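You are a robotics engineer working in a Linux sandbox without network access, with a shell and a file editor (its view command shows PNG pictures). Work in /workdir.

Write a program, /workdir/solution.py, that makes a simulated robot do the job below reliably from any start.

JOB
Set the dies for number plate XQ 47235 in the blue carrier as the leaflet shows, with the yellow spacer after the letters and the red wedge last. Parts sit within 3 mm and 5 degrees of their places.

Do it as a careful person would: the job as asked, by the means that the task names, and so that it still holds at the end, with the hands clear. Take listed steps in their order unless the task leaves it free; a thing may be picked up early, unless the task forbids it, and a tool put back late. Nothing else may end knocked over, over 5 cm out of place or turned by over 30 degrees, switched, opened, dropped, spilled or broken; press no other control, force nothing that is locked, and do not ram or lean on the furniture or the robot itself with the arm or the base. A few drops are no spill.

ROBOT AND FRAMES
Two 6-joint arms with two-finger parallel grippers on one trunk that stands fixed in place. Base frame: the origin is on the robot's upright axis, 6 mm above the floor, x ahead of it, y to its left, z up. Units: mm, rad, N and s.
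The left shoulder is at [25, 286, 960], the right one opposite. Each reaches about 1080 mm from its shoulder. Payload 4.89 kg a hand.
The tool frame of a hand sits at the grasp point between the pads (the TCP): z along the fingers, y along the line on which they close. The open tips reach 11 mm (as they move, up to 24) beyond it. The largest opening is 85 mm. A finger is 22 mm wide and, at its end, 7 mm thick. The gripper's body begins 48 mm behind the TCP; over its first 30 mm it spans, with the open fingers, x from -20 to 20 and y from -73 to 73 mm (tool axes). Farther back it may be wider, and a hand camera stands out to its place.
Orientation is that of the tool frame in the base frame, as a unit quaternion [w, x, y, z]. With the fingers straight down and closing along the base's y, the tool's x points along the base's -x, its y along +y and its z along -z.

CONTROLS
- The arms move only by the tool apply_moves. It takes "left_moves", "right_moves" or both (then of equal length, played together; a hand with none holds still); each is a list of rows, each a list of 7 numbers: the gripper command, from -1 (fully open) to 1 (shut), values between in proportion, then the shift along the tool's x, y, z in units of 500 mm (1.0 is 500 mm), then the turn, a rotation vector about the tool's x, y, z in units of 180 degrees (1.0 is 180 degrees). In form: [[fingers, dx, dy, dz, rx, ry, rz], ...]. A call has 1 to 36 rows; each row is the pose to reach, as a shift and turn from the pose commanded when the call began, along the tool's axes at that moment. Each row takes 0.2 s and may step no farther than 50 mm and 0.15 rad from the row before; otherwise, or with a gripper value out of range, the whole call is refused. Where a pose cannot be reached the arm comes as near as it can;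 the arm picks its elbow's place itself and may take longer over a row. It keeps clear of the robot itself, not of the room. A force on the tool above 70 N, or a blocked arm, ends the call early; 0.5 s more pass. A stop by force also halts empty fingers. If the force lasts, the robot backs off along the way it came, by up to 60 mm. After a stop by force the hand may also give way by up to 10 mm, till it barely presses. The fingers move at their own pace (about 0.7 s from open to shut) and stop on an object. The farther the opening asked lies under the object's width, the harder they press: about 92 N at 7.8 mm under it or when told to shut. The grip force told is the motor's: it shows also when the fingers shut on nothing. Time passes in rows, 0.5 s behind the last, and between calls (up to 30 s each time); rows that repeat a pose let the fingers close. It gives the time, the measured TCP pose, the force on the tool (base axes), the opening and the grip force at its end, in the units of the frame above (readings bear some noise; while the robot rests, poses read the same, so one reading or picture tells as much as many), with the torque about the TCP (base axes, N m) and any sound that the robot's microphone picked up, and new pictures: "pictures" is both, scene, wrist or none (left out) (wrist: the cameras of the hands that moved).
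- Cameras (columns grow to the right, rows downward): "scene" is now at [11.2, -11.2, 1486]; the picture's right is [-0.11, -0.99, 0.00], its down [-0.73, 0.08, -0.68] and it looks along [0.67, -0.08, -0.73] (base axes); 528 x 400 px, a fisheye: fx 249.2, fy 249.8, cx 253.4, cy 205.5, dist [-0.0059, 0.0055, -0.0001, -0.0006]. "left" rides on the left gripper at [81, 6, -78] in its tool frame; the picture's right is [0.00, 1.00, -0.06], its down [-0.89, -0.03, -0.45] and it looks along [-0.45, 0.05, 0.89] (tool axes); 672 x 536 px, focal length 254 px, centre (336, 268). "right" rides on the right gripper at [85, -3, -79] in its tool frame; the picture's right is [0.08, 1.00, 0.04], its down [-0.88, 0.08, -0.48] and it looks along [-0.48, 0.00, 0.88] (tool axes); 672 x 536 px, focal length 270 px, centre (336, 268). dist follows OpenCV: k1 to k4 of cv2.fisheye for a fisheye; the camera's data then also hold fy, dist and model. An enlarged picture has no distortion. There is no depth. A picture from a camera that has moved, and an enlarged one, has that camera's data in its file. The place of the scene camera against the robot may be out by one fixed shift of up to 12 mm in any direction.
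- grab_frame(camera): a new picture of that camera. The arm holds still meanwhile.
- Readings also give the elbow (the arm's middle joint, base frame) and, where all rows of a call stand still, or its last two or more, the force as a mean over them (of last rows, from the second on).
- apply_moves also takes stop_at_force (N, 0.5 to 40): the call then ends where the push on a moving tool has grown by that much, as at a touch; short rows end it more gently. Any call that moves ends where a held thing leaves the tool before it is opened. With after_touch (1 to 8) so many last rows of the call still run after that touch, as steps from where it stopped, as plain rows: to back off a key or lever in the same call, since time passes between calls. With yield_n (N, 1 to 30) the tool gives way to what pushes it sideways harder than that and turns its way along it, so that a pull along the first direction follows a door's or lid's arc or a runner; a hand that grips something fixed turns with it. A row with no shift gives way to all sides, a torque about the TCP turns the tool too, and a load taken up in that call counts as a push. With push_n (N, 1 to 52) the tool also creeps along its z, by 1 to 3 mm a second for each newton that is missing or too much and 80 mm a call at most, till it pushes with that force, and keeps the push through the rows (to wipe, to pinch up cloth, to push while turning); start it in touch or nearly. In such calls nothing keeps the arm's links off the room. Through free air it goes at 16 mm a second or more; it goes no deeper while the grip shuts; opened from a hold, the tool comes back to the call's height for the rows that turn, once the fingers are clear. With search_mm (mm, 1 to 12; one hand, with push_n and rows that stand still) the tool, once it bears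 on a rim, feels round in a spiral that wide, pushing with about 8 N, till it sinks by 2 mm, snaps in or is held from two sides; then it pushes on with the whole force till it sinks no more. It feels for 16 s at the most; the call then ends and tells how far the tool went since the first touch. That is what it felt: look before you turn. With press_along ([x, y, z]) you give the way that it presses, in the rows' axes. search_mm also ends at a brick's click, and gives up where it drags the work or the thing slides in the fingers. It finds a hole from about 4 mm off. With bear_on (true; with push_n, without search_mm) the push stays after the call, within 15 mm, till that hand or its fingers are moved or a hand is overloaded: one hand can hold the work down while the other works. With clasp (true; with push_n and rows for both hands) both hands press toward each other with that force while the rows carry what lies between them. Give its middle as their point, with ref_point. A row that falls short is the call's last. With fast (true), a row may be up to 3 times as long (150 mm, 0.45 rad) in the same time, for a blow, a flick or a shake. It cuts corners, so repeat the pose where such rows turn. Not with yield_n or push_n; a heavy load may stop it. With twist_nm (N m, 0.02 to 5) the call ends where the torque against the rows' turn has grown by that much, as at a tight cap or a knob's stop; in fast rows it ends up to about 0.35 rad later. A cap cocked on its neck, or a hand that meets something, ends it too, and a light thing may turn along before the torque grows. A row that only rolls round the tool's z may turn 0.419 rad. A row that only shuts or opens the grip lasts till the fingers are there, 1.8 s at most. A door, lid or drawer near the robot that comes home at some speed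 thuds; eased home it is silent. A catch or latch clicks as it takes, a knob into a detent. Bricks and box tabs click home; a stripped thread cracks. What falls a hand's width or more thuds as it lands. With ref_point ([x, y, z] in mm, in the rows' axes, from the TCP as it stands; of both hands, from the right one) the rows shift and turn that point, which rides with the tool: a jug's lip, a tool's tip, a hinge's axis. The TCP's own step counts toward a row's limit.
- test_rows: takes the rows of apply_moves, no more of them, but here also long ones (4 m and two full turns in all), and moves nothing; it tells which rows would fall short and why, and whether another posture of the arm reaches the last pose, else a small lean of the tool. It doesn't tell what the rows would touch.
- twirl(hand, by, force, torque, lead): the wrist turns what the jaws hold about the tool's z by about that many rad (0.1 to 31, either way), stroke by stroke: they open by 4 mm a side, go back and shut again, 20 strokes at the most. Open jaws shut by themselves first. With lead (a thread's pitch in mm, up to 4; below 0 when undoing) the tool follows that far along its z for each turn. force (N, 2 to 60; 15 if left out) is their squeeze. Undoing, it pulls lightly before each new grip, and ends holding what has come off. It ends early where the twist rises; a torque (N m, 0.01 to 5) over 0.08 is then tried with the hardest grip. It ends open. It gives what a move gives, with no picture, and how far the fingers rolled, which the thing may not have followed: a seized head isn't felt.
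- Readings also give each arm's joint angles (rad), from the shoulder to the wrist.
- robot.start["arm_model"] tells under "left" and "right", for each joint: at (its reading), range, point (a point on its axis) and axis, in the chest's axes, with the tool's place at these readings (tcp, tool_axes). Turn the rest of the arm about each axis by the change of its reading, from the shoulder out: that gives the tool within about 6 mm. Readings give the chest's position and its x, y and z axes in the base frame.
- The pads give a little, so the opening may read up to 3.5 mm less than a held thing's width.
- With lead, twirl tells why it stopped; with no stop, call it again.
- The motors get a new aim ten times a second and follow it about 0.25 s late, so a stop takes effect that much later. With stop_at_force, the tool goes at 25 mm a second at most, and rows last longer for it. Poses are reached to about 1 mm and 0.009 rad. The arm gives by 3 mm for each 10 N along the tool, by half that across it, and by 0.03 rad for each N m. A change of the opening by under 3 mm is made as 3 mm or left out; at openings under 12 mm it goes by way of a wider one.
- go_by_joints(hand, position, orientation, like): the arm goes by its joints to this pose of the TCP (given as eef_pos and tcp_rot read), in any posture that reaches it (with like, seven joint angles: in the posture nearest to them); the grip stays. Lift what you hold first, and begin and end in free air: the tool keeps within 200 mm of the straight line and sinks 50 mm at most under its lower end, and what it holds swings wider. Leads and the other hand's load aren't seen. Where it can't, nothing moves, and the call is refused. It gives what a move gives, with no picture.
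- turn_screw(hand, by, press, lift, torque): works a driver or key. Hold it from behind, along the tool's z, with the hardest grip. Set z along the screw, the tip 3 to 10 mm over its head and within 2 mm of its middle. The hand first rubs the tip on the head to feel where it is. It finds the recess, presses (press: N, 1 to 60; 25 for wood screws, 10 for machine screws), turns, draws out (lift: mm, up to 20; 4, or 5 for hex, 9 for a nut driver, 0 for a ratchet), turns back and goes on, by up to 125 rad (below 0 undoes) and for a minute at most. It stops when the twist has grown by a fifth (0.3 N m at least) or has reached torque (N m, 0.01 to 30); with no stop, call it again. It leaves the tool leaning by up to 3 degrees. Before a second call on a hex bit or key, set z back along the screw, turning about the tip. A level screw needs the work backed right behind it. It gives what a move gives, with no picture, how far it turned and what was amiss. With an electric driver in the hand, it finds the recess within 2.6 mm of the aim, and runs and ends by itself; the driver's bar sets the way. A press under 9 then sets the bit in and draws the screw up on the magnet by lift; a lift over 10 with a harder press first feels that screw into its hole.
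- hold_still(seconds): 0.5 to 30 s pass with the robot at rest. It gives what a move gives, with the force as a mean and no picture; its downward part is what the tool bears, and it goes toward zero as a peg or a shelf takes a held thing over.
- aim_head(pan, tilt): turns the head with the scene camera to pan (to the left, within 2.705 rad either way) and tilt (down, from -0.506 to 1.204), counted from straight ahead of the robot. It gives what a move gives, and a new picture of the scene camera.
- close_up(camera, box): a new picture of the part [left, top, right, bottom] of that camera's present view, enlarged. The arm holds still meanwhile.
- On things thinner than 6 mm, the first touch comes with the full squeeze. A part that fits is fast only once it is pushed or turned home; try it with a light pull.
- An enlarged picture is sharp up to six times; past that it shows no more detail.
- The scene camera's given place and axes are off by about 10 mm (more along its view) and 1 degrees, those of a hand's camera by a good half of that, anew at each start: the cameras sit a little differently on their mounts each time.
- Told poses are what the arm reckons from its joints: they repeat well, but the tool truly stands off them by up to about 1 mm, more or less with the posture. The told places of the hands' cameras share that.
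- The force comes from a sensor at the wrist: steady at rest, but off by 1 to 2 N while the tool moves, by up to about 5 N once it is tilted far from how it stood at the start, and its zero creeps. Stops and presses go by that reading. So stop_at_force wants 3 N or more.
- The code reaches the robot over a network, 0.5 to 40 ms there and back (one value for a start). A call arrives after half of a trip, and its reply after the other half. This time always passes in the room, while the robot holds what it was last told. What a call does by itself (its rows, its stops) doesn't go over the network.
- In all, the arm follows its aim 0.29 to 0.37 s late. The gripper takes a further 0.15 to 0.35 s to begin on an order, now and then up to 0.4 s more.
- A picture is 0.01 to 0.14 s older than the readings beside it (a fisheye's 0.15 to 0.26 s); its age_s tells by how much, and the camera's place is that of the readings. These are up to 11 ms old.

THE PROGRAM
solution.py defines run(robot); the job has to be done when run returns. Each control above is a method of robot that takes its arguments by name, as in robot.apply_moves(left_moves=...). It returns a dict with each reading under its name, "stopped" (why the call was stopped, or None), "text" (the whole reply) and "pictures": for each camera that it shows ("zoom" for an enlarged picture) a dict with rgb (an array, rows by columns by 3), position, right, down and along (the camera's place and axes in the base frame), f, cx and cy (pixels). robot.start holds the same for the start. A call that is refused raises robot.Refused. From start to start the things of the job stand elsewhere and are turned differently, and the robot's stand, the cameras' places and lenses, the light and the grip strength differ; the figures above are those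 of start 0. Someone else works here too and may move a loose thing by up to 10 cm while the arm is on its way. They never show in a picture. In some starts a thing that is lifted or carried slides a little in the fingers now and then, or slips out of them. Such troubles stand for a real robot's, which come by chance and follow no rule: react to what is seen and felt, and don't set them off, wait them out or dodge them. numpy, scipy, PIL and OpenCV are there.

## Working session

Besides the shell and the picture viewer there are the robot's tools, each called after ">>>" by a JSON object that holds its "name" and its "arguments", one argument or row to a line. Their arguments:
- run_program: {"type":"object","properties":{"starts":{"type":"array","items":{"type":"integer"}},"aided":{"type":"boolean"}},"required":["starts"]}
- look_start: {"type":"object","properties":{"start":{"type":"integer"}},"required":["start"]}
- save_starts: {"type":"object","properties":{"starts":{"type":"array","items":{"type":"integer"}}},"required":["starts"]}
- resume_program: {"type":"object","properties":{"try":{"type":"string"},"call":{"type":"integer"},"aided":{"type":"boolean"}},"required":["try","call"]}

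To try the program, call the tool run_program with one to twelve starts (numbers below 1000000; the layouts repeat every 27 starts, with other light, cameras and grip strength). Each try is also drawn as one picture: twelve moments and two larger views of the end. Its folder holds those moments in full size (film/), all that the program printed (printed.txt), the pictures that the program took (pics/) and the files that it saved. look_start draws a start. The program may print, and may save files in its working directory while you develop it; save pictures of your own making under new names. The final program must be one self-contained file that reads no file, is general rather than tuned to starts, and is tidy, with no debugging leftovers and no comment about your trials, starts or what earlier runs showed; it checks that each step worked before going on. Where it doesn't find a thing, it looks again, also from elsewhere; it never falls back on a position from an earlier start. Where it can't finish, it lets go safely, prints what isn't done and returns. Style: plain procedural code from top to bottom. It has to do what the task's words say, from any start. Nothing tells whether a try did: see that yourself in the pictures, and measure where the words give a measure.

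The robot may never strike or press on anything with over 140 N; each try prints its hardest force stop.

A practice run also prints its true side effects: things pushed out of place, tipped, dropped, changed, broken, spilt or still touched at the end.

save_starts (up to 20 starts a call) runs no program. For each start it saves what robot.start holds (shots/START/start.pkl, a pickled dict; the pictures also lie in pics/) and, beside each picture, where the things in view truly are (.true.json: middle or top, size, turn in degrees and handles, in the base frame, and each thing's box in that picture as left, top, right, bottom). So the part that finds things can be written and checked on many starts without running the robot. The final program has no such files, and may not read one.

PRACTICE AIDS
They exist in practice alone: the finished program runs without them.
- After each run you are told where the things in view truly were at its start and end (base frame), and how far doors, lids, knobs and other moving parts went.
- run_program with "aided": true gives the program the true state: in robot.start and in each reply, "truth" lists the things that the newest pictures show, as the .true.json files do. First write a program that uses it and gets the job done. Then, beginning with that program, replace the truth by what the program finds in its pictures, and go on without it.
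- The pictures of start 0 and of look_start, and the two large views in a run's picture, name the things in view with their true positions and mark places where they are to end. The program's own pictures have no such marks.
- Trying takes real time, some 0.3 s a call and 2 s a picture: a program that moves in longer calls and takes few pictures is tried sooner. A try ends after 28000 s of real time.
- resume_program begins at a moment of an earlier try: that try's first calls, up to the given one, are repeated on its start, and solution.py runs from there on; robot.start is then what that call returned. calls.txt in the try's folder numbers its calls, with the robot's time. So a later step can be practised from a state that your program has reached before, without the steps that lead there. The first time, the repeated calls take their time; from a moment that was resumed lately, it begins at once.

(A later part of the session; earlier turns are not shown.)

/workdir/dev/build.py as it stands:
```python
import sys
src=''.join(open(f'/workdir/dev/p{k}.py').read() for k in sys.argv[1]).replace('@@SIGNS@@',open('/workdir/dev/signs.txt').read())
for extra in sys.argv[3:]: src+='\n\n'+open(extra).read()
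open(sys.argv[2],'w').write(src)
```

```bash
cd /workdir && wc -l dev/p*.py && cat dev/p1.py && cat dev/mk.sh && cat dev/dbg.py
```

```text
  199 dev/p1.py
  370 dev/p2.py
  350 dev/p3.py
  155 dev/p4.py
  266 dev/p5.py
 1340 total
"""Set the dies of number plate XQ 47235, the spacer and the wedge in the blue carrier.

Both hand cameras are first trued up on the carrier's white rim. Then each part, in the leaflet's order, is
found by its shape, gripped by its ends, measured in the fingers, lowered into the pocket and checked there.
A part that no hand can take straight to its place is first set down on a free spot of the pan.

Poses are 4 x 4 matrices in the base frame, in mm and rad. A part's frame lies in the middle of its top face,
x along its width and y up its sign. The carrier's lies in the middle of its rim's top, x towards the wedge.
"""
from itertools import product

import cv2
import numpy as np
from scipy.ndimage import gaussian_filter1d
from scipy.optimize import least_squares
from scipy.spatial.transform import Rotation

ORDER = ["X", "Q", "spacer", "4", "7", "2", "3", "5", "wedge"]
EITHER_WAY = ("spacer", "wedge")

# Proportions of the things. One common factor, job["size"], is measured and scales them all.
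WIDTH, LENGTH, HEIGHT = 31.1, 52.8, 18.1
FACE = (15.28, 26.13)                   # half sides of a die's top, less its rounded edges
RELIEF = 2.6                            # height of a sign
RINGS = (12.74, 10.87, 9.38)            # the spacer's rings: place, outer and inner radius
HANDLE = (6.2, 18.4, 16.0)              # the wedge's handle: half sides and height
TAPER = (3.9, 5.9)                      # the chamfer round the wedge's foot: width and height
RIM, POCKET, PLATE = (147.8, 33.4), (141.2, 26.8), (154.5, 49.0)    # half sides
POCKET_DEPTH, CARRIER_HEIGHT = 6.8, 19.9
PITCH = 31.35
PAN_RIM, PAN_FLOOR = 8.0, 5.0           # the pan's rim over its floor, and its floor over the bench

# A die's plain faces: the die's half sides with that face up, and the turn that brings it up.
PLAIN = {"back": ((WIDTH / 2, LENGTH / 2, HEIGHT / 2), (0, np.pi, 0)),
         "side": ((HEIGHT / 2, LENGTH / 2, WIDTH / 2), (0, np.pi / 2, 0)),
         "end": ((WIDTH / 2, HEIGHT / 2, LENGTH / 2), (np.pi / 2, 0, 0))}

@@SIGNS@@
# The arm: upper arm and forearm together, sideways offset of the wrist, its last link, and the tool.
ARM, WRIST_OFFSET, WRIST_LINK, TOOL = 817.0, 134.0, 100.0, 242.0
MAX_ROLL = np.radians(172.5)
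MAX_OPENING, FINGER_HALF_WIDTH = 85.0, 11.0
SIDE = {"left": 1, "right": -1}
DOWN = np.diag([-1.0, 1.0, -1.0, 1.0])

BENCH = (800.0, 0.0, 760.0)             # where the search for the carrier begins
HOVER = 45.0                            # a hand looks at a part from this far over its grip
CARRY = 25.0                            # a carried part's foot stays this far over the carrier's rim

# How far a fit may plausibly stray from its guess, along and about the thing's own axes.
LEVEL = (5, 5, 5, 0, 0, 0.1)
LOOSE = (5, 5, 10, 0.1, 0.1, 0.1)
IN_PLANE = (3, 3, 0, 0, 0, 0.03)
GRIPPED = (5, 1, 3, 0, 0.1, 0.01)


class Trouble(Exception):
    """A step did not work."""


# ---------------------------------------------------------------- geometry

def frame(shift=(0, 0, 0), turn=(0, 0, 0)):
    pose = np.eye(4)
    pose[:3, :3] = cv2.Rodrigues(np.array(turn, float))[0]
    pose[:3, 3] = shift
    return pose


def level(position, yaw):
    return frame(position, (0, 0, yaw))


def raised(pose, height):
    return frame((0, 0, height)) @ pose


def yaw_of(pose):
    return np.arctan2(pose[1, 0], pose[0, 0])


def slope_of(pose):
    return np.arccos(np.clip(pose[2, 2], -1, 1))


def wrapped(angle):
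    return (angle + np.pi) % (2 * np.pi) - np.pi


def placed(pose, points):
    return np.asarray(points) @ pose[:3, :3].T + pose[:3, 3]


def local(pose, points):
    return (np.asarray(points) - pose[:3, 3]) @ pose[:3, :3]


def offset(origin, pose):
    """The shift and the rotation vector that lead from origin to pose, in origin's axes."""
    step = np.linalg.inv(origin) @ pose
    return step[:3, 3], Rotation.from_matrix(step[:3, :3]).as_rotvec()


def box(pose, half, low, high):
    """An upright box in a thing's frame, as its middle's pose and its half sides."""
    return pose @ frame((0, 0, (low + high) / 2)), np.array([half[0], half[1], (high - low) / 2])


def corners(solid):
    return placed(solid[0], np.array(list(product((-1, 1), repeat=3))) * solid[1])


def turned(pose, turn, size):
    """A part's pose after a turn about its middle."""
    middle = frame((0, 0, -HEIGHT / 2 * size))
    return pose @ middle @ frame(turn=turn) @ np.linalg.inv(middle)


def part_boxes(name, pose, size):
    boxes = [box(pose, (WIDTH / 2 * size, LENGTH / 2 * size), -HEIGHT * size, 0)]
    if name == "wedge":
        boxes.append(box(pose, np.multiply(HANDLE, size), 0, HANDLE[2] * size))
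    elif name != "spacer":
        boxes.append(box(pose, (12 * size, 23 * size), 0, RELIEF * size))
    return boxes


def wall_boxes(pose, inner, outer, low, high):
    """The four walls of a rectangular rim."""
    middle, thick = np.add(outer, inner) / 2, np.subtract(outer, inner) / 2
    return ([box(pose @ frame((sign * middle[0], 0, 0)), (thick[0], outer[1]), low, high) for sign in (1, -1)]
            + [box(pose @ frame((0, sign * middle[1], 0)), (outer[0], thick[1]), low, high) for sign in (1, -1)])


def clearance(first, second):
    """A lower bound of the gap between two sets of boxes; below 0 where two of them may overlap."""
    (poses, halves), (others, other_halves) = (map(np.array, zip(*boxes)) for boxes in (first, second))
    between = others[None, :, :3, 3] - poses[:, None, :3, 3]
    cosines = np.abs(np.einsum("aki,bkj->abij", poses[:, :3, :3], others[:, :3, :3]))
    ours = (np.abs(np.einsum("abk,aki->abi", between, poses[:, :3, :3])) - halves[:, None]
            - np.einsum("abij,bj->abi", cosines, other_halves))
    theirs = (np.abs(np.einsum("abk,bkj->abj", between, others[:, :3, :3])) - other_halves
              - np.einsum("abij,ai->abj", cosines, halves))
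    return np.maximum(ours, theirs).max(2).min()


def hidden(points, eye, boxes):
    """Which points have a box between them and the eye."""
    blocked = np.zeros(len(points), bool)
    for pose, half in boxes:
        start = local(pose, points)
        way = local(pose, eye) - start + 1e-9
        first, second = (-half + 0.3 - start) / way, (half - 0.3 - start) / way
        enter, leave = np.minimum(first, second).max(1), np.maximum(first, second).min(1)
        blocked |= (enter < leave) & (leave > 0)
    return blocked


def rectangle(half):
    return np.array([(1, 1), (-1, 1), (-1, -1), (1, -1)]) * np.asarray(half[:2])


def outlines(name):
    """The dark marks on a part's top, as polygons that have the dark on their left."""
    if name == "spacer":
        angles = np.linspace(0, 2 * np.pi, 36, endpoint=False)
        circle = np.c_[np.cos(angles), np.sin(angles)]
        return [ring + (0, y) for y in (RINGS[0], -RINGS[0]) for ring in (circle * RINGS[1], circle[::-1] * RINGS[2])]
    return [np.array([corner.split(",") for corner in loop.split()], float) / 10 for loop in SIGNS[name].split("|")]


def wedge_corners():
    """The corners of the wedge's body, and those of its handle."""
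    half, origin = np.array([WIDTH, LENGTH]) / 2, np.eye(4)
    body = [corners(box(origin, half, TAPER[1] - HEIGHT, 0)), corners(box(origin, half - TAPER[0], -HEIGHT, 0))]
    return np.vstack(body), corners(box(origin, HANDLE, 0, HANDLE[2]))


def wedge_shadows(eye):
    """The outlines that the wedge's body and handle cast on its top's plane from the eye, with their heights."""
    shadows = []
    for points in wedge_corners():
        points[:, :2] = eye[:2] + (points[:, :2] - eye[:2]) * eye[2] / (eye[2] - points[:, 2:])
        shadows.append(points[cv2.convexHull(np.float32(points[:, :2]), returnPoints=False)[:, 0]])
    return shadows


def along(polygon, step):
    """Points along a polygon's sides, and the level outward normals there."""
    polygon = np.pad(polygon, ((0, 0), (0, 3 - polygon.shape[1])))
    points, normals = [], []
    for start, side in zip(polygon, np.roll(polygon, -1, axis=0) - polygon):
        length = np.hypot(*side[:2])
        count = int(np.ceil(length / step))
        points += [start + side * (k + 0.5) / count for k in range(count)]
        normals += [(side[1] / length, -side[0] / length, 0)] * count
    return np.array(points), np.array(normals)


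cd /workdir; python3 dev/build.py 12345 dev/sol.py; python3 dev/build.py 12345 solution.py dev/dbg.py; sed -i "s/_LIMIT=330/_LIMIT=${1:-330}/" solution.py; python3 -c "import solution"
# ---- development only
import time as _time, traceback as _tb, pickle as _pickle
np.set_printoptions(suppress=True, precision=1, linewidth=200)
_NAMES={'X':'letter x die','Q':'letter q die','4':'figure four die','7':'figure seven die','2':'figure two die','3':'figure three die','5':'figure five die','K':'letter k die','1':'figure one die','8':'figure eight die','spacer':'seal spacer','wedge':'locking wedge'}
_LIMIT=330
_S={'depth':0,'calls':0,'truth':{}}
def _f(v):
    if isinstance(v,np.ndarray) and v.shape==(4,4):
        return '<%.1f %.1f %.1f y%.1f s%.1f>'%(*v[:3,3],np.degrees(yaw_of(v)),np.degrees(slope_of(v)))
        if 'robot' in v: return ''
        if 'tool' in v:
            t=v['tool']; return '{%s w%.0f m%.1f tilt%.1f tcp%s}'%(v['hand'],v['width'],(v['opening']-v['width'])/2,np.degrees(np.arctan2(-t[2,0],-t[2,2])),t[:3,3])
        if 'rgb' in v: return 'view#%s'%v.get('n')
        return ' '.join(k+_f(x) for k,x in v.items())
    if isinstance(v,(tuple,list)): return '('+' '.join(_f(x) for x in v[:12])+')'
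    if isinstance(v,(float,np.floating)): return '%.2f'%v
    if isinstance(v,np.ndarray) and v.size>12: return '[..]'
    return str(v)
_print=print
def _log(*a):
    with open('log.txt','a') as f: _print('%3d '%_S['calls']+' '*_S['depth']+' '.join(str(x) for x in a),file=f)
def print(*a): _log('PRINT',*a); _print(_S['calls'],*a)
def _wrap(name,before=False,after=None,quiet=(),args=True):
    fn=globals()[name]
    def w(*a,**k):
        mute=_S.get('mute',0)
        if before and not mute: _log(name,*[_f(x) for x in a])
        _S['depth']+=1
        if quiet: _S['mute']=mute+1
        try: r=fn(*a,**k)
        finally: _S['depth']-=1; _S['mute']=mute
        if not mute and (not before or r is not None or after): _log('=' if before else name,*([_f(x) for x in a[:3]] if args and not before else []),'->',_f(r),after(r,*a) if after else '')
        return r
    globals()[name]=w
def _hand(r,job,hand,*a):
    d=job['reading']; return 'at %s F%s w%.1f/%.0f %s'%(_f(tool_pose(job,hand)),d[hand+'_force'],d[hand+'_gripper_width'],d[hand+'_finger_force'],(d['stopped'] or '')[:90])
_look=look
def look(job,hand,points):
    v=_look(job,hand,points); v['n']=_S['calls']; _S['views']=_S.get('views',[])[-12:]+[v]; return v
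_play=play
def play(job,hand,poses,**o):
    r=_play(job,hand,poses,**o)
    e=offset(poses[-1],tool_pose(job,hand))
    if not o and (not r or np.linalg.norm(e[0])>2 or np.linalg.norm(e[1])>.02): _log('  play short',_f(poses[-1]),_hand(r,job,hand),job['reading']['stopped'])
    return r
_wrap('fit',args=False,after=lambda r,v,n,g,*a:'%s view#%s moved %s'%(n,v.get('n'),offset(g,r[0])[0]))
_wrap('best_fit',quiet=True,args=False,after=lambda r,v,n,g,*a:'%s view#%s moved %s'%(n,v.get('n'),offset(g[0],r[0])[0]))
_wrap('find_parts',quiet=True)
_wrap('see_carrier',quiet=True)
def _cal(r,job):
    _pickle.dump({'size':job['size'],'carrier':job['carrier'],'mount':job['mount'],**job['bias']},open('cal.pkl','wb'))
    return '%s size %.4f '%(_f(job['carrier']),job['size'])+' '.join('%s %s'%(b[:3],np.degrees(b[3:]).round(2).tolist()) for b in job['bias'].values())+' found/support '+' '.join('%.2f/%.2f'%(len(m['points'])/max(m['visible'],1),support(v,m,job['carrier'],job['size'])) for v in _S['views'][-12:] for m in [trace(v,'carrier',job['carrier'],job['size'],1.2,v['hand boxes'])])
_wrap('true_cameras',after=_cal)
_wrap('measure_pan',args=False,after=lambda r,job,v:'%s %s'%(_f(job['pan']),job['pan half']*2))
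_wrap('find_tumbled_die',args=False);_wrap('find_tumbled_wedge',args=False);_wrap('find_sign');_wrap('plan');_wrap('feel',after=_hand);_wrap('set_fingers',after=_hand)
_wrap('measure_held',after=lambda r,job,n,g,p:_f(g))
_wrap('seated',quiet=True,after=lambda r,job,v,n:offset(slot(job,n),job['parts'][n])[0] if r else '')
for _n in ('examine','pick','set_down','insert','recover','search_part','inspect'): _wrap(_n,before=True)
class _Robot:
    def __init__(s,r): s.r=r; s.start=r.start; s.Refused=r.Refused
    def __getattr__(s,n):
        def call(**k):
            _S['calls']+=1
            if _S['calls']>_LIMIT: raise RuntimeError('call limit')
            r=getattr(s.r,n)(**k)
            for line in r['text'].split('\n'):
                if 'sound' in line or 'heard' in line: _log('SOUND',line)
            if r.get('truth'):
                for t in (r['truth']['things'] if isinstance(r['truth'],dict) else r['truth']):
                    o=_S['truth'].get(t['name'])
                    if o is None or np.abs(np.subtract(o['centre'],t['centre'])).max()>1.1: _log('   TRUTH',t['name'],t['centre'],t.get('yaw'),t.get('tilt'),t.get('foot_top_z'))
                    _S['truth'][t['name']]=t
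            return r
        return call
_run=run
def run(robot):
    t0=_time.time()
    try: _run(_Robot(robot))
    except Exception: print(_tb.format_exc()[-600:])
    print('real %.0f s'%(_time.time()-t0))
```

```bash
cd /workdir && cat dev/p4.py
```

```text
# ---------------------------------------------------------------- choosing a grip

def slot(job, name):
    """Where a part belongs."""
    place = (ORDER.index(name) - 4) * PITCH, 0, HEIGHT - POCKET_DEPTH
    return job["carrier"] @ frame(np.multiply(place, job["size"]))


def lowest(job, name, pose):
    return min(corners(solid)[:, 2].min() for solid in part_boxes(name, pose, job["size"]))


def carried(job, pose):
    """A part's pose, lifted to the height at which it is carried."""
    return raised(pose, job["carrier"][2, 3] + CARRY - lowest(job, "spacer", pose))


def hovering(tool, height):
    """The tool, drawn up from a part without moving along the line on which the fingers close."""
    up = np.array([0, 0, 1]) - tool[2, 1] * tool[:3, 1]
    return frame(height * up / max(up[2], 0.5)) @ tool


def make_grips(job, quarters, skews, settings):
    """Ways to hold a part, by its ends for even quarters.

    A setting is the fingers' tilt round the part's middle, and how far their tips stay short of that middle.
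    """
    grips = []
    for hand, quarter, skew, (tilt, short), margin in product(SIDE, quarters, skews, settings, (6.5, 3.5)):
        width = (LENGTH, WIDTH)[quarter % 2] * job["size"]
        tool = (level((0, 0, -HEIGHT / 2 * job["size"]), quarter * np.pi / 2 + skew) @ frame(turn=(0, -tilt, 0))
                @ frame((0, 0, short + finger_reach(width))) @ DOWN)
        kind = (hand, quarter, tilt)
        grips.append({"hand": hand, "tool": tool, "width": width, "opening": width + 2 * margin, "kind": kind,
                      "risk": 40 * abs(skew) + short / 3 - margin / 2 + 2 * job["failed"].count(kind)})
    return grips


def setting_grips(job, name):
    """The grips with which a hand can put a part in its slot: by its ends, with the finger tips over the rim."""
    over_middle = (POCKET_DEPTH - HEIGHT / 2) * job["size"] + 2.2
    settings = [(tilt, (over_middle + FINGER_HALF_WIDTH * abs(np.sin(tilt))) / np.cos(tilt))
                for tilt in np.radians((0, -8, 8, -15, 15, -22))]
    return [grip for grip in make_grips(job, (0, 2), (0,), settings) if slot_for(job, name, grip) is not None]


def shifting_grips(job, skews):
    """Grips from all round a part, deep and shallow."""
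    grips = []
    for quarters, across in (((0, 2), WIDTH), ((1, 3), LENGTH)):
        tilts = np.radians(np.arange(-180, 180, 10))
        surface = job["size"] / 2 / np.maximum(np.abs(np.cos(tilts)) / HEIGHT, np.abs(np.sin(tilts)) / across)
        settings = [(tilt, reach - bite) for tilt, reach in zip(tilts, surface)
                    for bite in (14, 10, 5 + 2 * abs(np.sin(2 * tilt)))]
        grips += make_grips(job, quarters, skews, settings)
    return grips


def from_above(grip, pose):
    tool = pose @ grip["tool"]
    return tool[2, 2] < -0.42 and abs(tool[2, 1]) < 0.72


def in_reach(job, grip, pose):
    hand, tool = grip["hand"], pose @ grip["tool"]
    return (from_above(grip, pose) and reachable(job, hand, tool) and reachable(job, hand, hovering(tool, HOVER))
            and reachable(job, hand, carried(job, pose) @ grip["tool"]))


def room(grip, pose, boxes):
    return clearance(hand_boxes(pose @ grip["tool"], grip["opening"]), boxes)


def usable(job, grips, pose, boxes):
    """Those grips that reach a part at this pose and have room there, the safest first."""
    def risk(grip):
        tool = pose @ grip["tool"]
        return (grip["risk"] + 7 * slope_of(tool @ DOWN) - min(room(grip, pose, boxes), 3)
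                - min(posture(job, grip["hand"], tool)[0], 100) / 100)

    return sorted((grip for grip in grips if in_reach(job, grip, pose) and room(grip, pose, boxes) > 1.5), key=risk)


def sighting(job, grip, place):
    """Where the tool holds a part so that its camera sees the slot in front of the part."""
    tool = carried(job, place) @ grip["tool"]
    return frame(-32 * np.sign(tool[:3, 0] @ place[:3, 0]) * place[:3, 0]) @ tool


def slot_for(job, name, grip):
    """The part's pose in its slot, if the hand can bring it there with this grip."""
    poses = [slot(job, name) @ level((0, 0, 0), turn) for turn in ((0, np.pi) if name in EITHER_WAY else (0,))]
    poses = [pose for pose in poses
             if in_reach(job, grip, pose) and reachable(job, grip["hand"], sighting(job, grip, pose))]
    return min(poses, key=lambda pose: abs(posture(job, grip["hand"], pose @ grip["tool"])[2]), default=None)


def lie(job, name, roll):
    """The pose of a part that is rolled about its length and rests on the plane z = 0."""
    pose = frame((0, 0, 0), (0, roll, 0)) @ frame((0, 0, HEIGHT / 2 * job["size"]))
    return raised(pose, -lowest(job, name, pose))


def clears_floor(grip, lying):
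    return from_above(grip, lying) and room(grip, lying, [box(np.eye(4), (500, 500), -50, 0)]) > 1.5


def free_spots(job, near, boxes):
    """Frames on the pan's floor at which a part can lie with room all round, the nearest first."""
    half, spots = np.array([WIDTH, LENGTH]) / 2 * job["size"] + 9, []
    for u, v, turn in product(*[np.arange(36 - side, side - 35, 20) for side in job["pan half"]], range(4)):
        spot = job["pan"] @ level((u, v, 0), turn * np.pi / 4)
        if clearance([box(spot, half, 3, 30)], boxes) > 1:
            spots += [spot, spot @ level((0, 0, 0), np.pi)]
    return sorted(spots, key=lambda spot: np.linalg.norm(spot[:2, 3] - near[:2, 3]))


def can_set_down(job, grip, pose, rest, boxes):
    """Whether the hand can take a part from the pose to the rest, keeping clear of the leaflet on its way."""
    if not in_reach(job, grip, rest) or room(grip, rest, boxes) < 1.5:
        return False
    way = path(job, grip["hand"], *(carried(job, part) @ grip["tool"] for part in (pose, rest)), 45)
    return all(clearance(hand_boxes(tool, grip["width"]), [backdrop(job)]) > 0 for tool in way)


def can_take_up(job, grips, rest, boxes):
    """Whether one of the grips will serve for a part that is set down at about this rest."""
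    strays = [level(rest[:3, 3] + (8, 0, 0), turn) @ frame(-rest[:3, 3]) @ rest for turn in (-0.1, 0.1)]
    return any(all(in_reach(job, grip, pose) for pose in strays) and room(grip, rest, boxes) > 2.5 for grip in grips)


def plan(job, name):
    """The next move of a part, as a grip and a pose on the pan; no pose where it can go straight to its slot.

    Otherwise it is laid face up; failing that on a side, or face down, at a spot from where it can be turned on.
    """
    pose, boxes = job["parts"][name], obstacles(job, name)
    onward = setting_grips(job, name)
    for grip in usable(job, onward, pose, boxes):
        return grip, None
    onward = sorted(onward, key=lambda grip: grip["risk"])[:4]
    grips = usable(job, shifting_grips(job, (0, 0.16, -0.16) if slope_of(pose) < 0.1 else (0,)), pose, boxes)
    spots = free_spots(job, slot(job, name), boxes)
    for rolls in ((0,), (np.pi / 2, -np.pi / 2), () if name == "wedge" else (np.pi,)):
        lies = [lie(job, name, roll) for roll in rolls]
        for grip, lying in product(grips, lies):
            if clears_floor(grip, lying):
                for rest in (spot @ lying for spot in spots):
                    if can_set_down(job, grip, pose, rest, boxes) and can_take_up(job, onward, rest, boxes):
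                        return grip, rest
        onward = [grip for grip in shifting_grips(job, (0,)) if any(clears_floor(grip, lying) for lying in lies)]
    raise Trouble(f"no grip takes {name} from where it lies")
```

```bash
cd /workdir && cat dev/p5.py
```

```text
# ---------------------------------------------------------------- moving a part

def examine(job, name, grip):
    """Hover over a part and measure it, if its top shows from there. Tells whether the grip can go ahead."""
    hand, guess, size = grip["hand"], job["parts"][name], job["size"]
    tool = hovering(guess @ grip["tool"], HOVER)
    take_turn(job, hand)
    job["opening"][hand] = grip["opening"]
    move(job, hand, tool)
    eye = local(guess, (tool @ job["mount"][hand])[:3, 3])
    if eye[2] < 0.55 * np.linalg.norm(eye) or slope_of(guess) > 0.9:
        return True
    view = look(job, hand, corners(box(guess, (32, 42), 0, 0)))
    boxes = view["hand boxes"] + boxes_of_parts(job, name)
    guesses = [guess @ frame((x, y, 0)) for x, y in ((0, 0), (3, 0), (-3, 0), (0, 3), (0, -3))]
    pose, merit = fit_lying(view, name, guesses, size, boxes)
    if merit < 0.85:
        job["failed"].append(grip["kind"])
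        search_part(job, name, [guess[:3, 3]])
        return False
    if name == "X":
        ways = [pose, fit_lying(view, name, [pose @ level((0, 0, 0), np.pi)], size, boxes)[0]]
        pose = max(ways, key=lambda way: fit(view, name, way, size, IN_PLANE, boxes)[1] - slope_of(way))
    job["parts"][name] = pose
    shift, turn = offset(guess, pose)
    return np.linalg.norm(shift) < 6 and np.linalg.norm(turn) < 0.08 and room(grip, pose, obstacles(job, name)) > 1


def holds(job, grip):
    return job["reading"][grip["hand"] + "_gripper_width"] > grip["width"] - 5


def let_go(job, grip):
    set_fingers(job, grip["hand"], grip["width"] + 8)
    job["held"] = None
    move(job, grip["hand"], raised(job["aim"][grip["hand"]], HOVER))


def pick(job, name, grip):
    """Lower the open fingers round a part, grip it and lift it."""
    hand, pose = grip["hand"], job["parts"][name]
    tool = pose @ grip["tool"]
    move(job, hand, hovering(tool, HOVER - 12))
    if feel(job, hand, tool, 10, 3) > 2.5:
        move(job, hand, hovering(tool, HOVER), 15)
        raise Trouble(f"the fingers met something on the way down to {name}")
    set_fingers(job, hand, grip["width"] - 10)
    if abs(job["reading"][hand + "_gripper_width"] - grip["width"]) > 3.5:
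        set_fingers(job, hand, grip["opening"])
        move(job, hand, hovering(tool, HOVER), 15)
        raise Trouble(f"the fingers did not close on {name}")
    job["held"] = grip
    move(job, hand, raised(tool, 12), 6)
    if lowest(job, name, pose) + 12 < job["carrier"][2, 3] + CARRY:
        move(job, hand, carried(job, pose) @ grip["tool"], 15)


def measure_held(job, name, grip, points):
    """Measure how the part sits in the fingers, in a picture that also takes in the points."""
    hand = grip["hand"]
    if not holds(job, grip):
        raise Trouble(f"{name} slipped out of the fingers")
    tool = tool_pose(job, hand)
    guess = tool @ np.linalg.inv(grip["tool"])
    view = look(job, hand, np.vstack([corners(box(guess, (28, 36), 0, 0)), points]))
    slides = sorted(product((0, 4, -4, 8, -8), (0, -4, 4, -8), (0, 0.2, -0.2)), key=np.linalg.norm)
    guesses = [guess @ frame((x, 0, z), (0, pitch, 0)) for x, z, pitch in slides]
    pose, merit = best_fit(view, name, guesses, job["size"], GRIPPED, hand_boxes(tool, grip["width"] - 2)[:4])
    if merit < 0.75:
        raise Trouble(f"{name} is not to be seen between the fingers")
    grip["tool"] = np.linalg.inv(pose) @ tool
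    return view, pose


def set_down(job, name, grip, rest):
    """Put the held part on a free spot."""
    hand = grip["hand"]
    move(job, hand, carried(job, rest) @ grip["tool"], 30)
    if feel(job, hand, raised(rest, -5) @ grip["tool"], 6) > 17 or not holds(job, grip):
        raise Trouble(f"{name} did not get down to its spot")
    job["parts"][name] = rest
    let_go(job, grip)


def lower_into_pocket(job, grip, entry):
    """Lower the held part to just over the floor, following the rim's chamfer. Tells whether it got in."""
    hand, goal = grip["hand"], raised(entry, 1.5) @ grip["tool"]
    for _ in range(4):
        feel(job, hand, goal, 12)
        height = tool_pose(job, hand)[2, 3] - goal[2, 3]
        if height < 2 or height > POCKET_DEPTH + 1:
            break
        goal = raised(tool_pose(job, hand), -height)
    return height < 2 and holds(job, grip)


def insert(job, name, grip):
    """Bring the held part into its slot: down with a gap to its neighbour, then along the pocket up to it."""
    hand, size = grip["hand"], job["size"]
    for _ in range(4):
        place = slot_for(job, name, grip)
        if place is None:
            break
        move(job, hand, sighting(job, grip, place), 30)
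        view, held = measure_held(job, name, grip, corners(box(place, (55, 45), -11, -11)))
        boxes = view["hand boxes"] + boxes_of_parts(job, name) + part_boxes(name, held, size)
        carrier, share = fit(view, "carrier", job["carrier"], size, IN_PLANE, boxes)
        if share < 0.6:
            locate_carrier(job, hand)
            continue
        place = carrier @ np.linalg.inv(job["carrier"]) @ place
        towards_wedge = carrier[:3, 0]
        entry = frame(towards_wedge * (-0.3 if name == "wedge" else 2.0)) @ place
        move(job, hand, carried(job, entry) @ grip["tool"])
        if lower_into_pocket(job, grip, entry):
            if name != "wedge":
                feel(job, hand, frame(-3.5 * towards_wedge) @ job["aim"][hand], 12, 1)
            feel(job, hand, raised(job["aim"][hand], -6), 10, 1)
            job["parts"][name] = place
            let_go(job, grip)
            return
        move(job, hand, carried(job, entry) @ grip["tool"], 10)
    raise Trouble(f"{name} does not go into its slot")


def put_aside(job, name):
    """After a failed step, put down what is still held: on a free spot, or else where it is."""
    grip = job["held"]
    hand, boxes = grip["hand"], obstacles(job, name)
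    pose = job["aim"][hand] @ np.linalg.inv(grip["tool"])
    if holds(job, grip):
        lies = [lie(job, name, roll) for roll in (0, np.pi / 2, -np.pi / 2, np.pi)]
        rests = (spot @ lying for lying in lies if clears_floor(grip, lying) for spot in free_spots(job, pose, boxes))
        try:
            move(job, hand, carried(job, pose) @ grip["tool"], 10)
            set_down(job, name, grip, next(rest for rest in rests if can_set_down(job, grip, pose, rest, boxes)))
            return
        except (Trouble, StopIteration):
            if holds(job, grip):
                feel(job, hand, raised(job["aim"][hand], -70), 6)
    let_go(job, grip)


def recover(job, name):
    """Free the hand, and forget where the part was: it will be looked for along the way that it was carried."""
    grip = job["held"]
    if grip is not None:
        put_aside(job, name)
    if name in job["parts"] and name not in job["set"]:
        first = job["parts"].pop(name)[:3, 3]
        last = first if grip is None else job["aim"][grip["hand"]][:3, 3]
        length = np.linalg.norm((first - last)[:2]) + 1
        job["hints"][name] = [last + (first - last) * min(back / length, 1) for back in np.arange(50, length + 80, 160)]


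# ---------------------------------------------------------------- checking the carrier

def locate_carrier(job, hand):
    """Measure where the carrier stands, and move what is set in it along. Gives the picture."""
    for yaw in (0.0, 0.5, -0.5):
        view = look_at(job, hand, job["carrier"], (175, 60), 270, yaw, (0.2, 0))
        boxes = view["hand boxes"] + boxes_of_parts(job)
        pose, share = fit(view, "carrier", job["carrier"], job["size"], IN_PLANE, boxes)
        if share < 0.75:
            view = look_at(job, hand, job["carrier"], (300, 190), 380, yaw)
            pose = see_carrier(job, view, job["carrier"], 120, 0.6)
        if pose is not None:
            pose = level((*pose[:2, 3], job["carrier"][2, 3]), yaw_of(pose))
            for name in job["set"]:
                job["parts"][name] = pose @ np.linalg.inv(job["carrier"]) @ job["parts"][name]
            job["carrier"] = pose
        if share >= 0.75:
            return view
    raise Trouble("the carrier is not to be seen")


def seated(job, view, name):
    """Whether a picture from aslant shows the part down in its slot. Notes its pose if so."""
    place = slot(job, name)
    guesses = [place @ frame((x, 0, 0)) for x in (0, -2, 2)]
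    pose, merit = best_fit(view, name, guesses, job["size"], IN_PLANE, boxes_of_parts(job, name))
    shift, turn = offset(place, pose)
    if merit < 0.8 or abs(shift[0]) > 2.7 or abs(shift[1]) > 1.3 or abs(turn[2]) > 0.05:
        return False
    job["parts"][name] = pose
    return True


def inspect(job, hand, names):
    """Note which of these parts sit in their slots. One that does not is looked for."""
    view = locate_carrier(job, hand)
    job["set"] = [name for name in names if seated(job, view, name)]
    for name in names:
        if name not in job["set"]:
            search_part(job, name, [slot(job, name)[:3, 3]])


# ---------------------------------------------------------------- the job

def begin(robot):
    job = {"robot": robot, "reading": robot.start, "size": 1.0, "parts": {}, "set": [], "held": None,
           "failed": [], "hints": {},
           "carrier": level(BENCH, -np.pi / 2), "pan": level(BENCH, -np.pi / 2), "pan half": np.array([400.0, 250.0]),
           "aim": {}, "opening": {}, "mount": {}, "bias": {}, "shoulder": {}}
    for hand in SIDE:
        job["aim"][hand] = tool_pose(job, hand)
        job["opening"][hand] = MAX_OPENING
        job["mount"][hand] = np.linalg.inv(job["aim"][hand]) @ camera_pose(robot.start["pictures"][hand])
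        job["bias"][hand] = np.zeros(6)
        job["shoulder"][hand] = np.add(robot.start["chest position"], robot.start["arm_model"][hand]["point"][0])
    return job


def advance(job, name):
    """Take a part one step on: to a free spot, or into its slot."""
    if name not in job["parts"]:
        search_part(job, name, job["hints"].get(name, [job["pan"][:3, 3]]))
    grip, rest = plan(job, name)
    job["failed"].append(grip["kind"])
    if examine(job, name, grip):
        upright = slope_of(job["parts"][name]) < 0.9
        pick(job, name, grip)
        if rest is None:
            insert(job, name, grip)
            inspect(job, grip["hand"], job["set"] + [name])
        else:
            set_down(job, name, grip, rest)
            if not upright:
                search_part(job, name, [rest[:3, 3]])
    job["failed"].pop()


def missing(job):
    return [name for name in ORDER if name not in job["set"]]


def set_parts(job):
    """Work on the first part that is missing from the row, till none is."""
    steps = dict.fromkeys(ORDER, 0)
    while missing(job):
        name = missing(job)[0]
        if steps[name] == 0:
            job["failed"].clear()
        steps[name] += 1
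        if steps[name] > 16:
            raise Trouble(f"too many attempts at {name}")
        try:
            advance(job, name)
        except (Trouble, job["robot"].Refused) as trouble:
            print(f"Trying again: {trouble}.")
            recover(job, name)


def run(robot):
    job = begin(robot)
    try:
        survey(job)
        set_parts(job)
    except (Trouble, robot.Refused) as trouble:
        print(f"Giving up: {trouble}.")
    for hand in SIDE:
        try:
            park(job, hand)
        except (Trouble, robot.Refused) as trouble:
            print(f"Not parked: {trouble}.")
    print(f"Not set: {', '.join(missing(job))}." if missing(job) else "All nine parts sit in their slots.")
```

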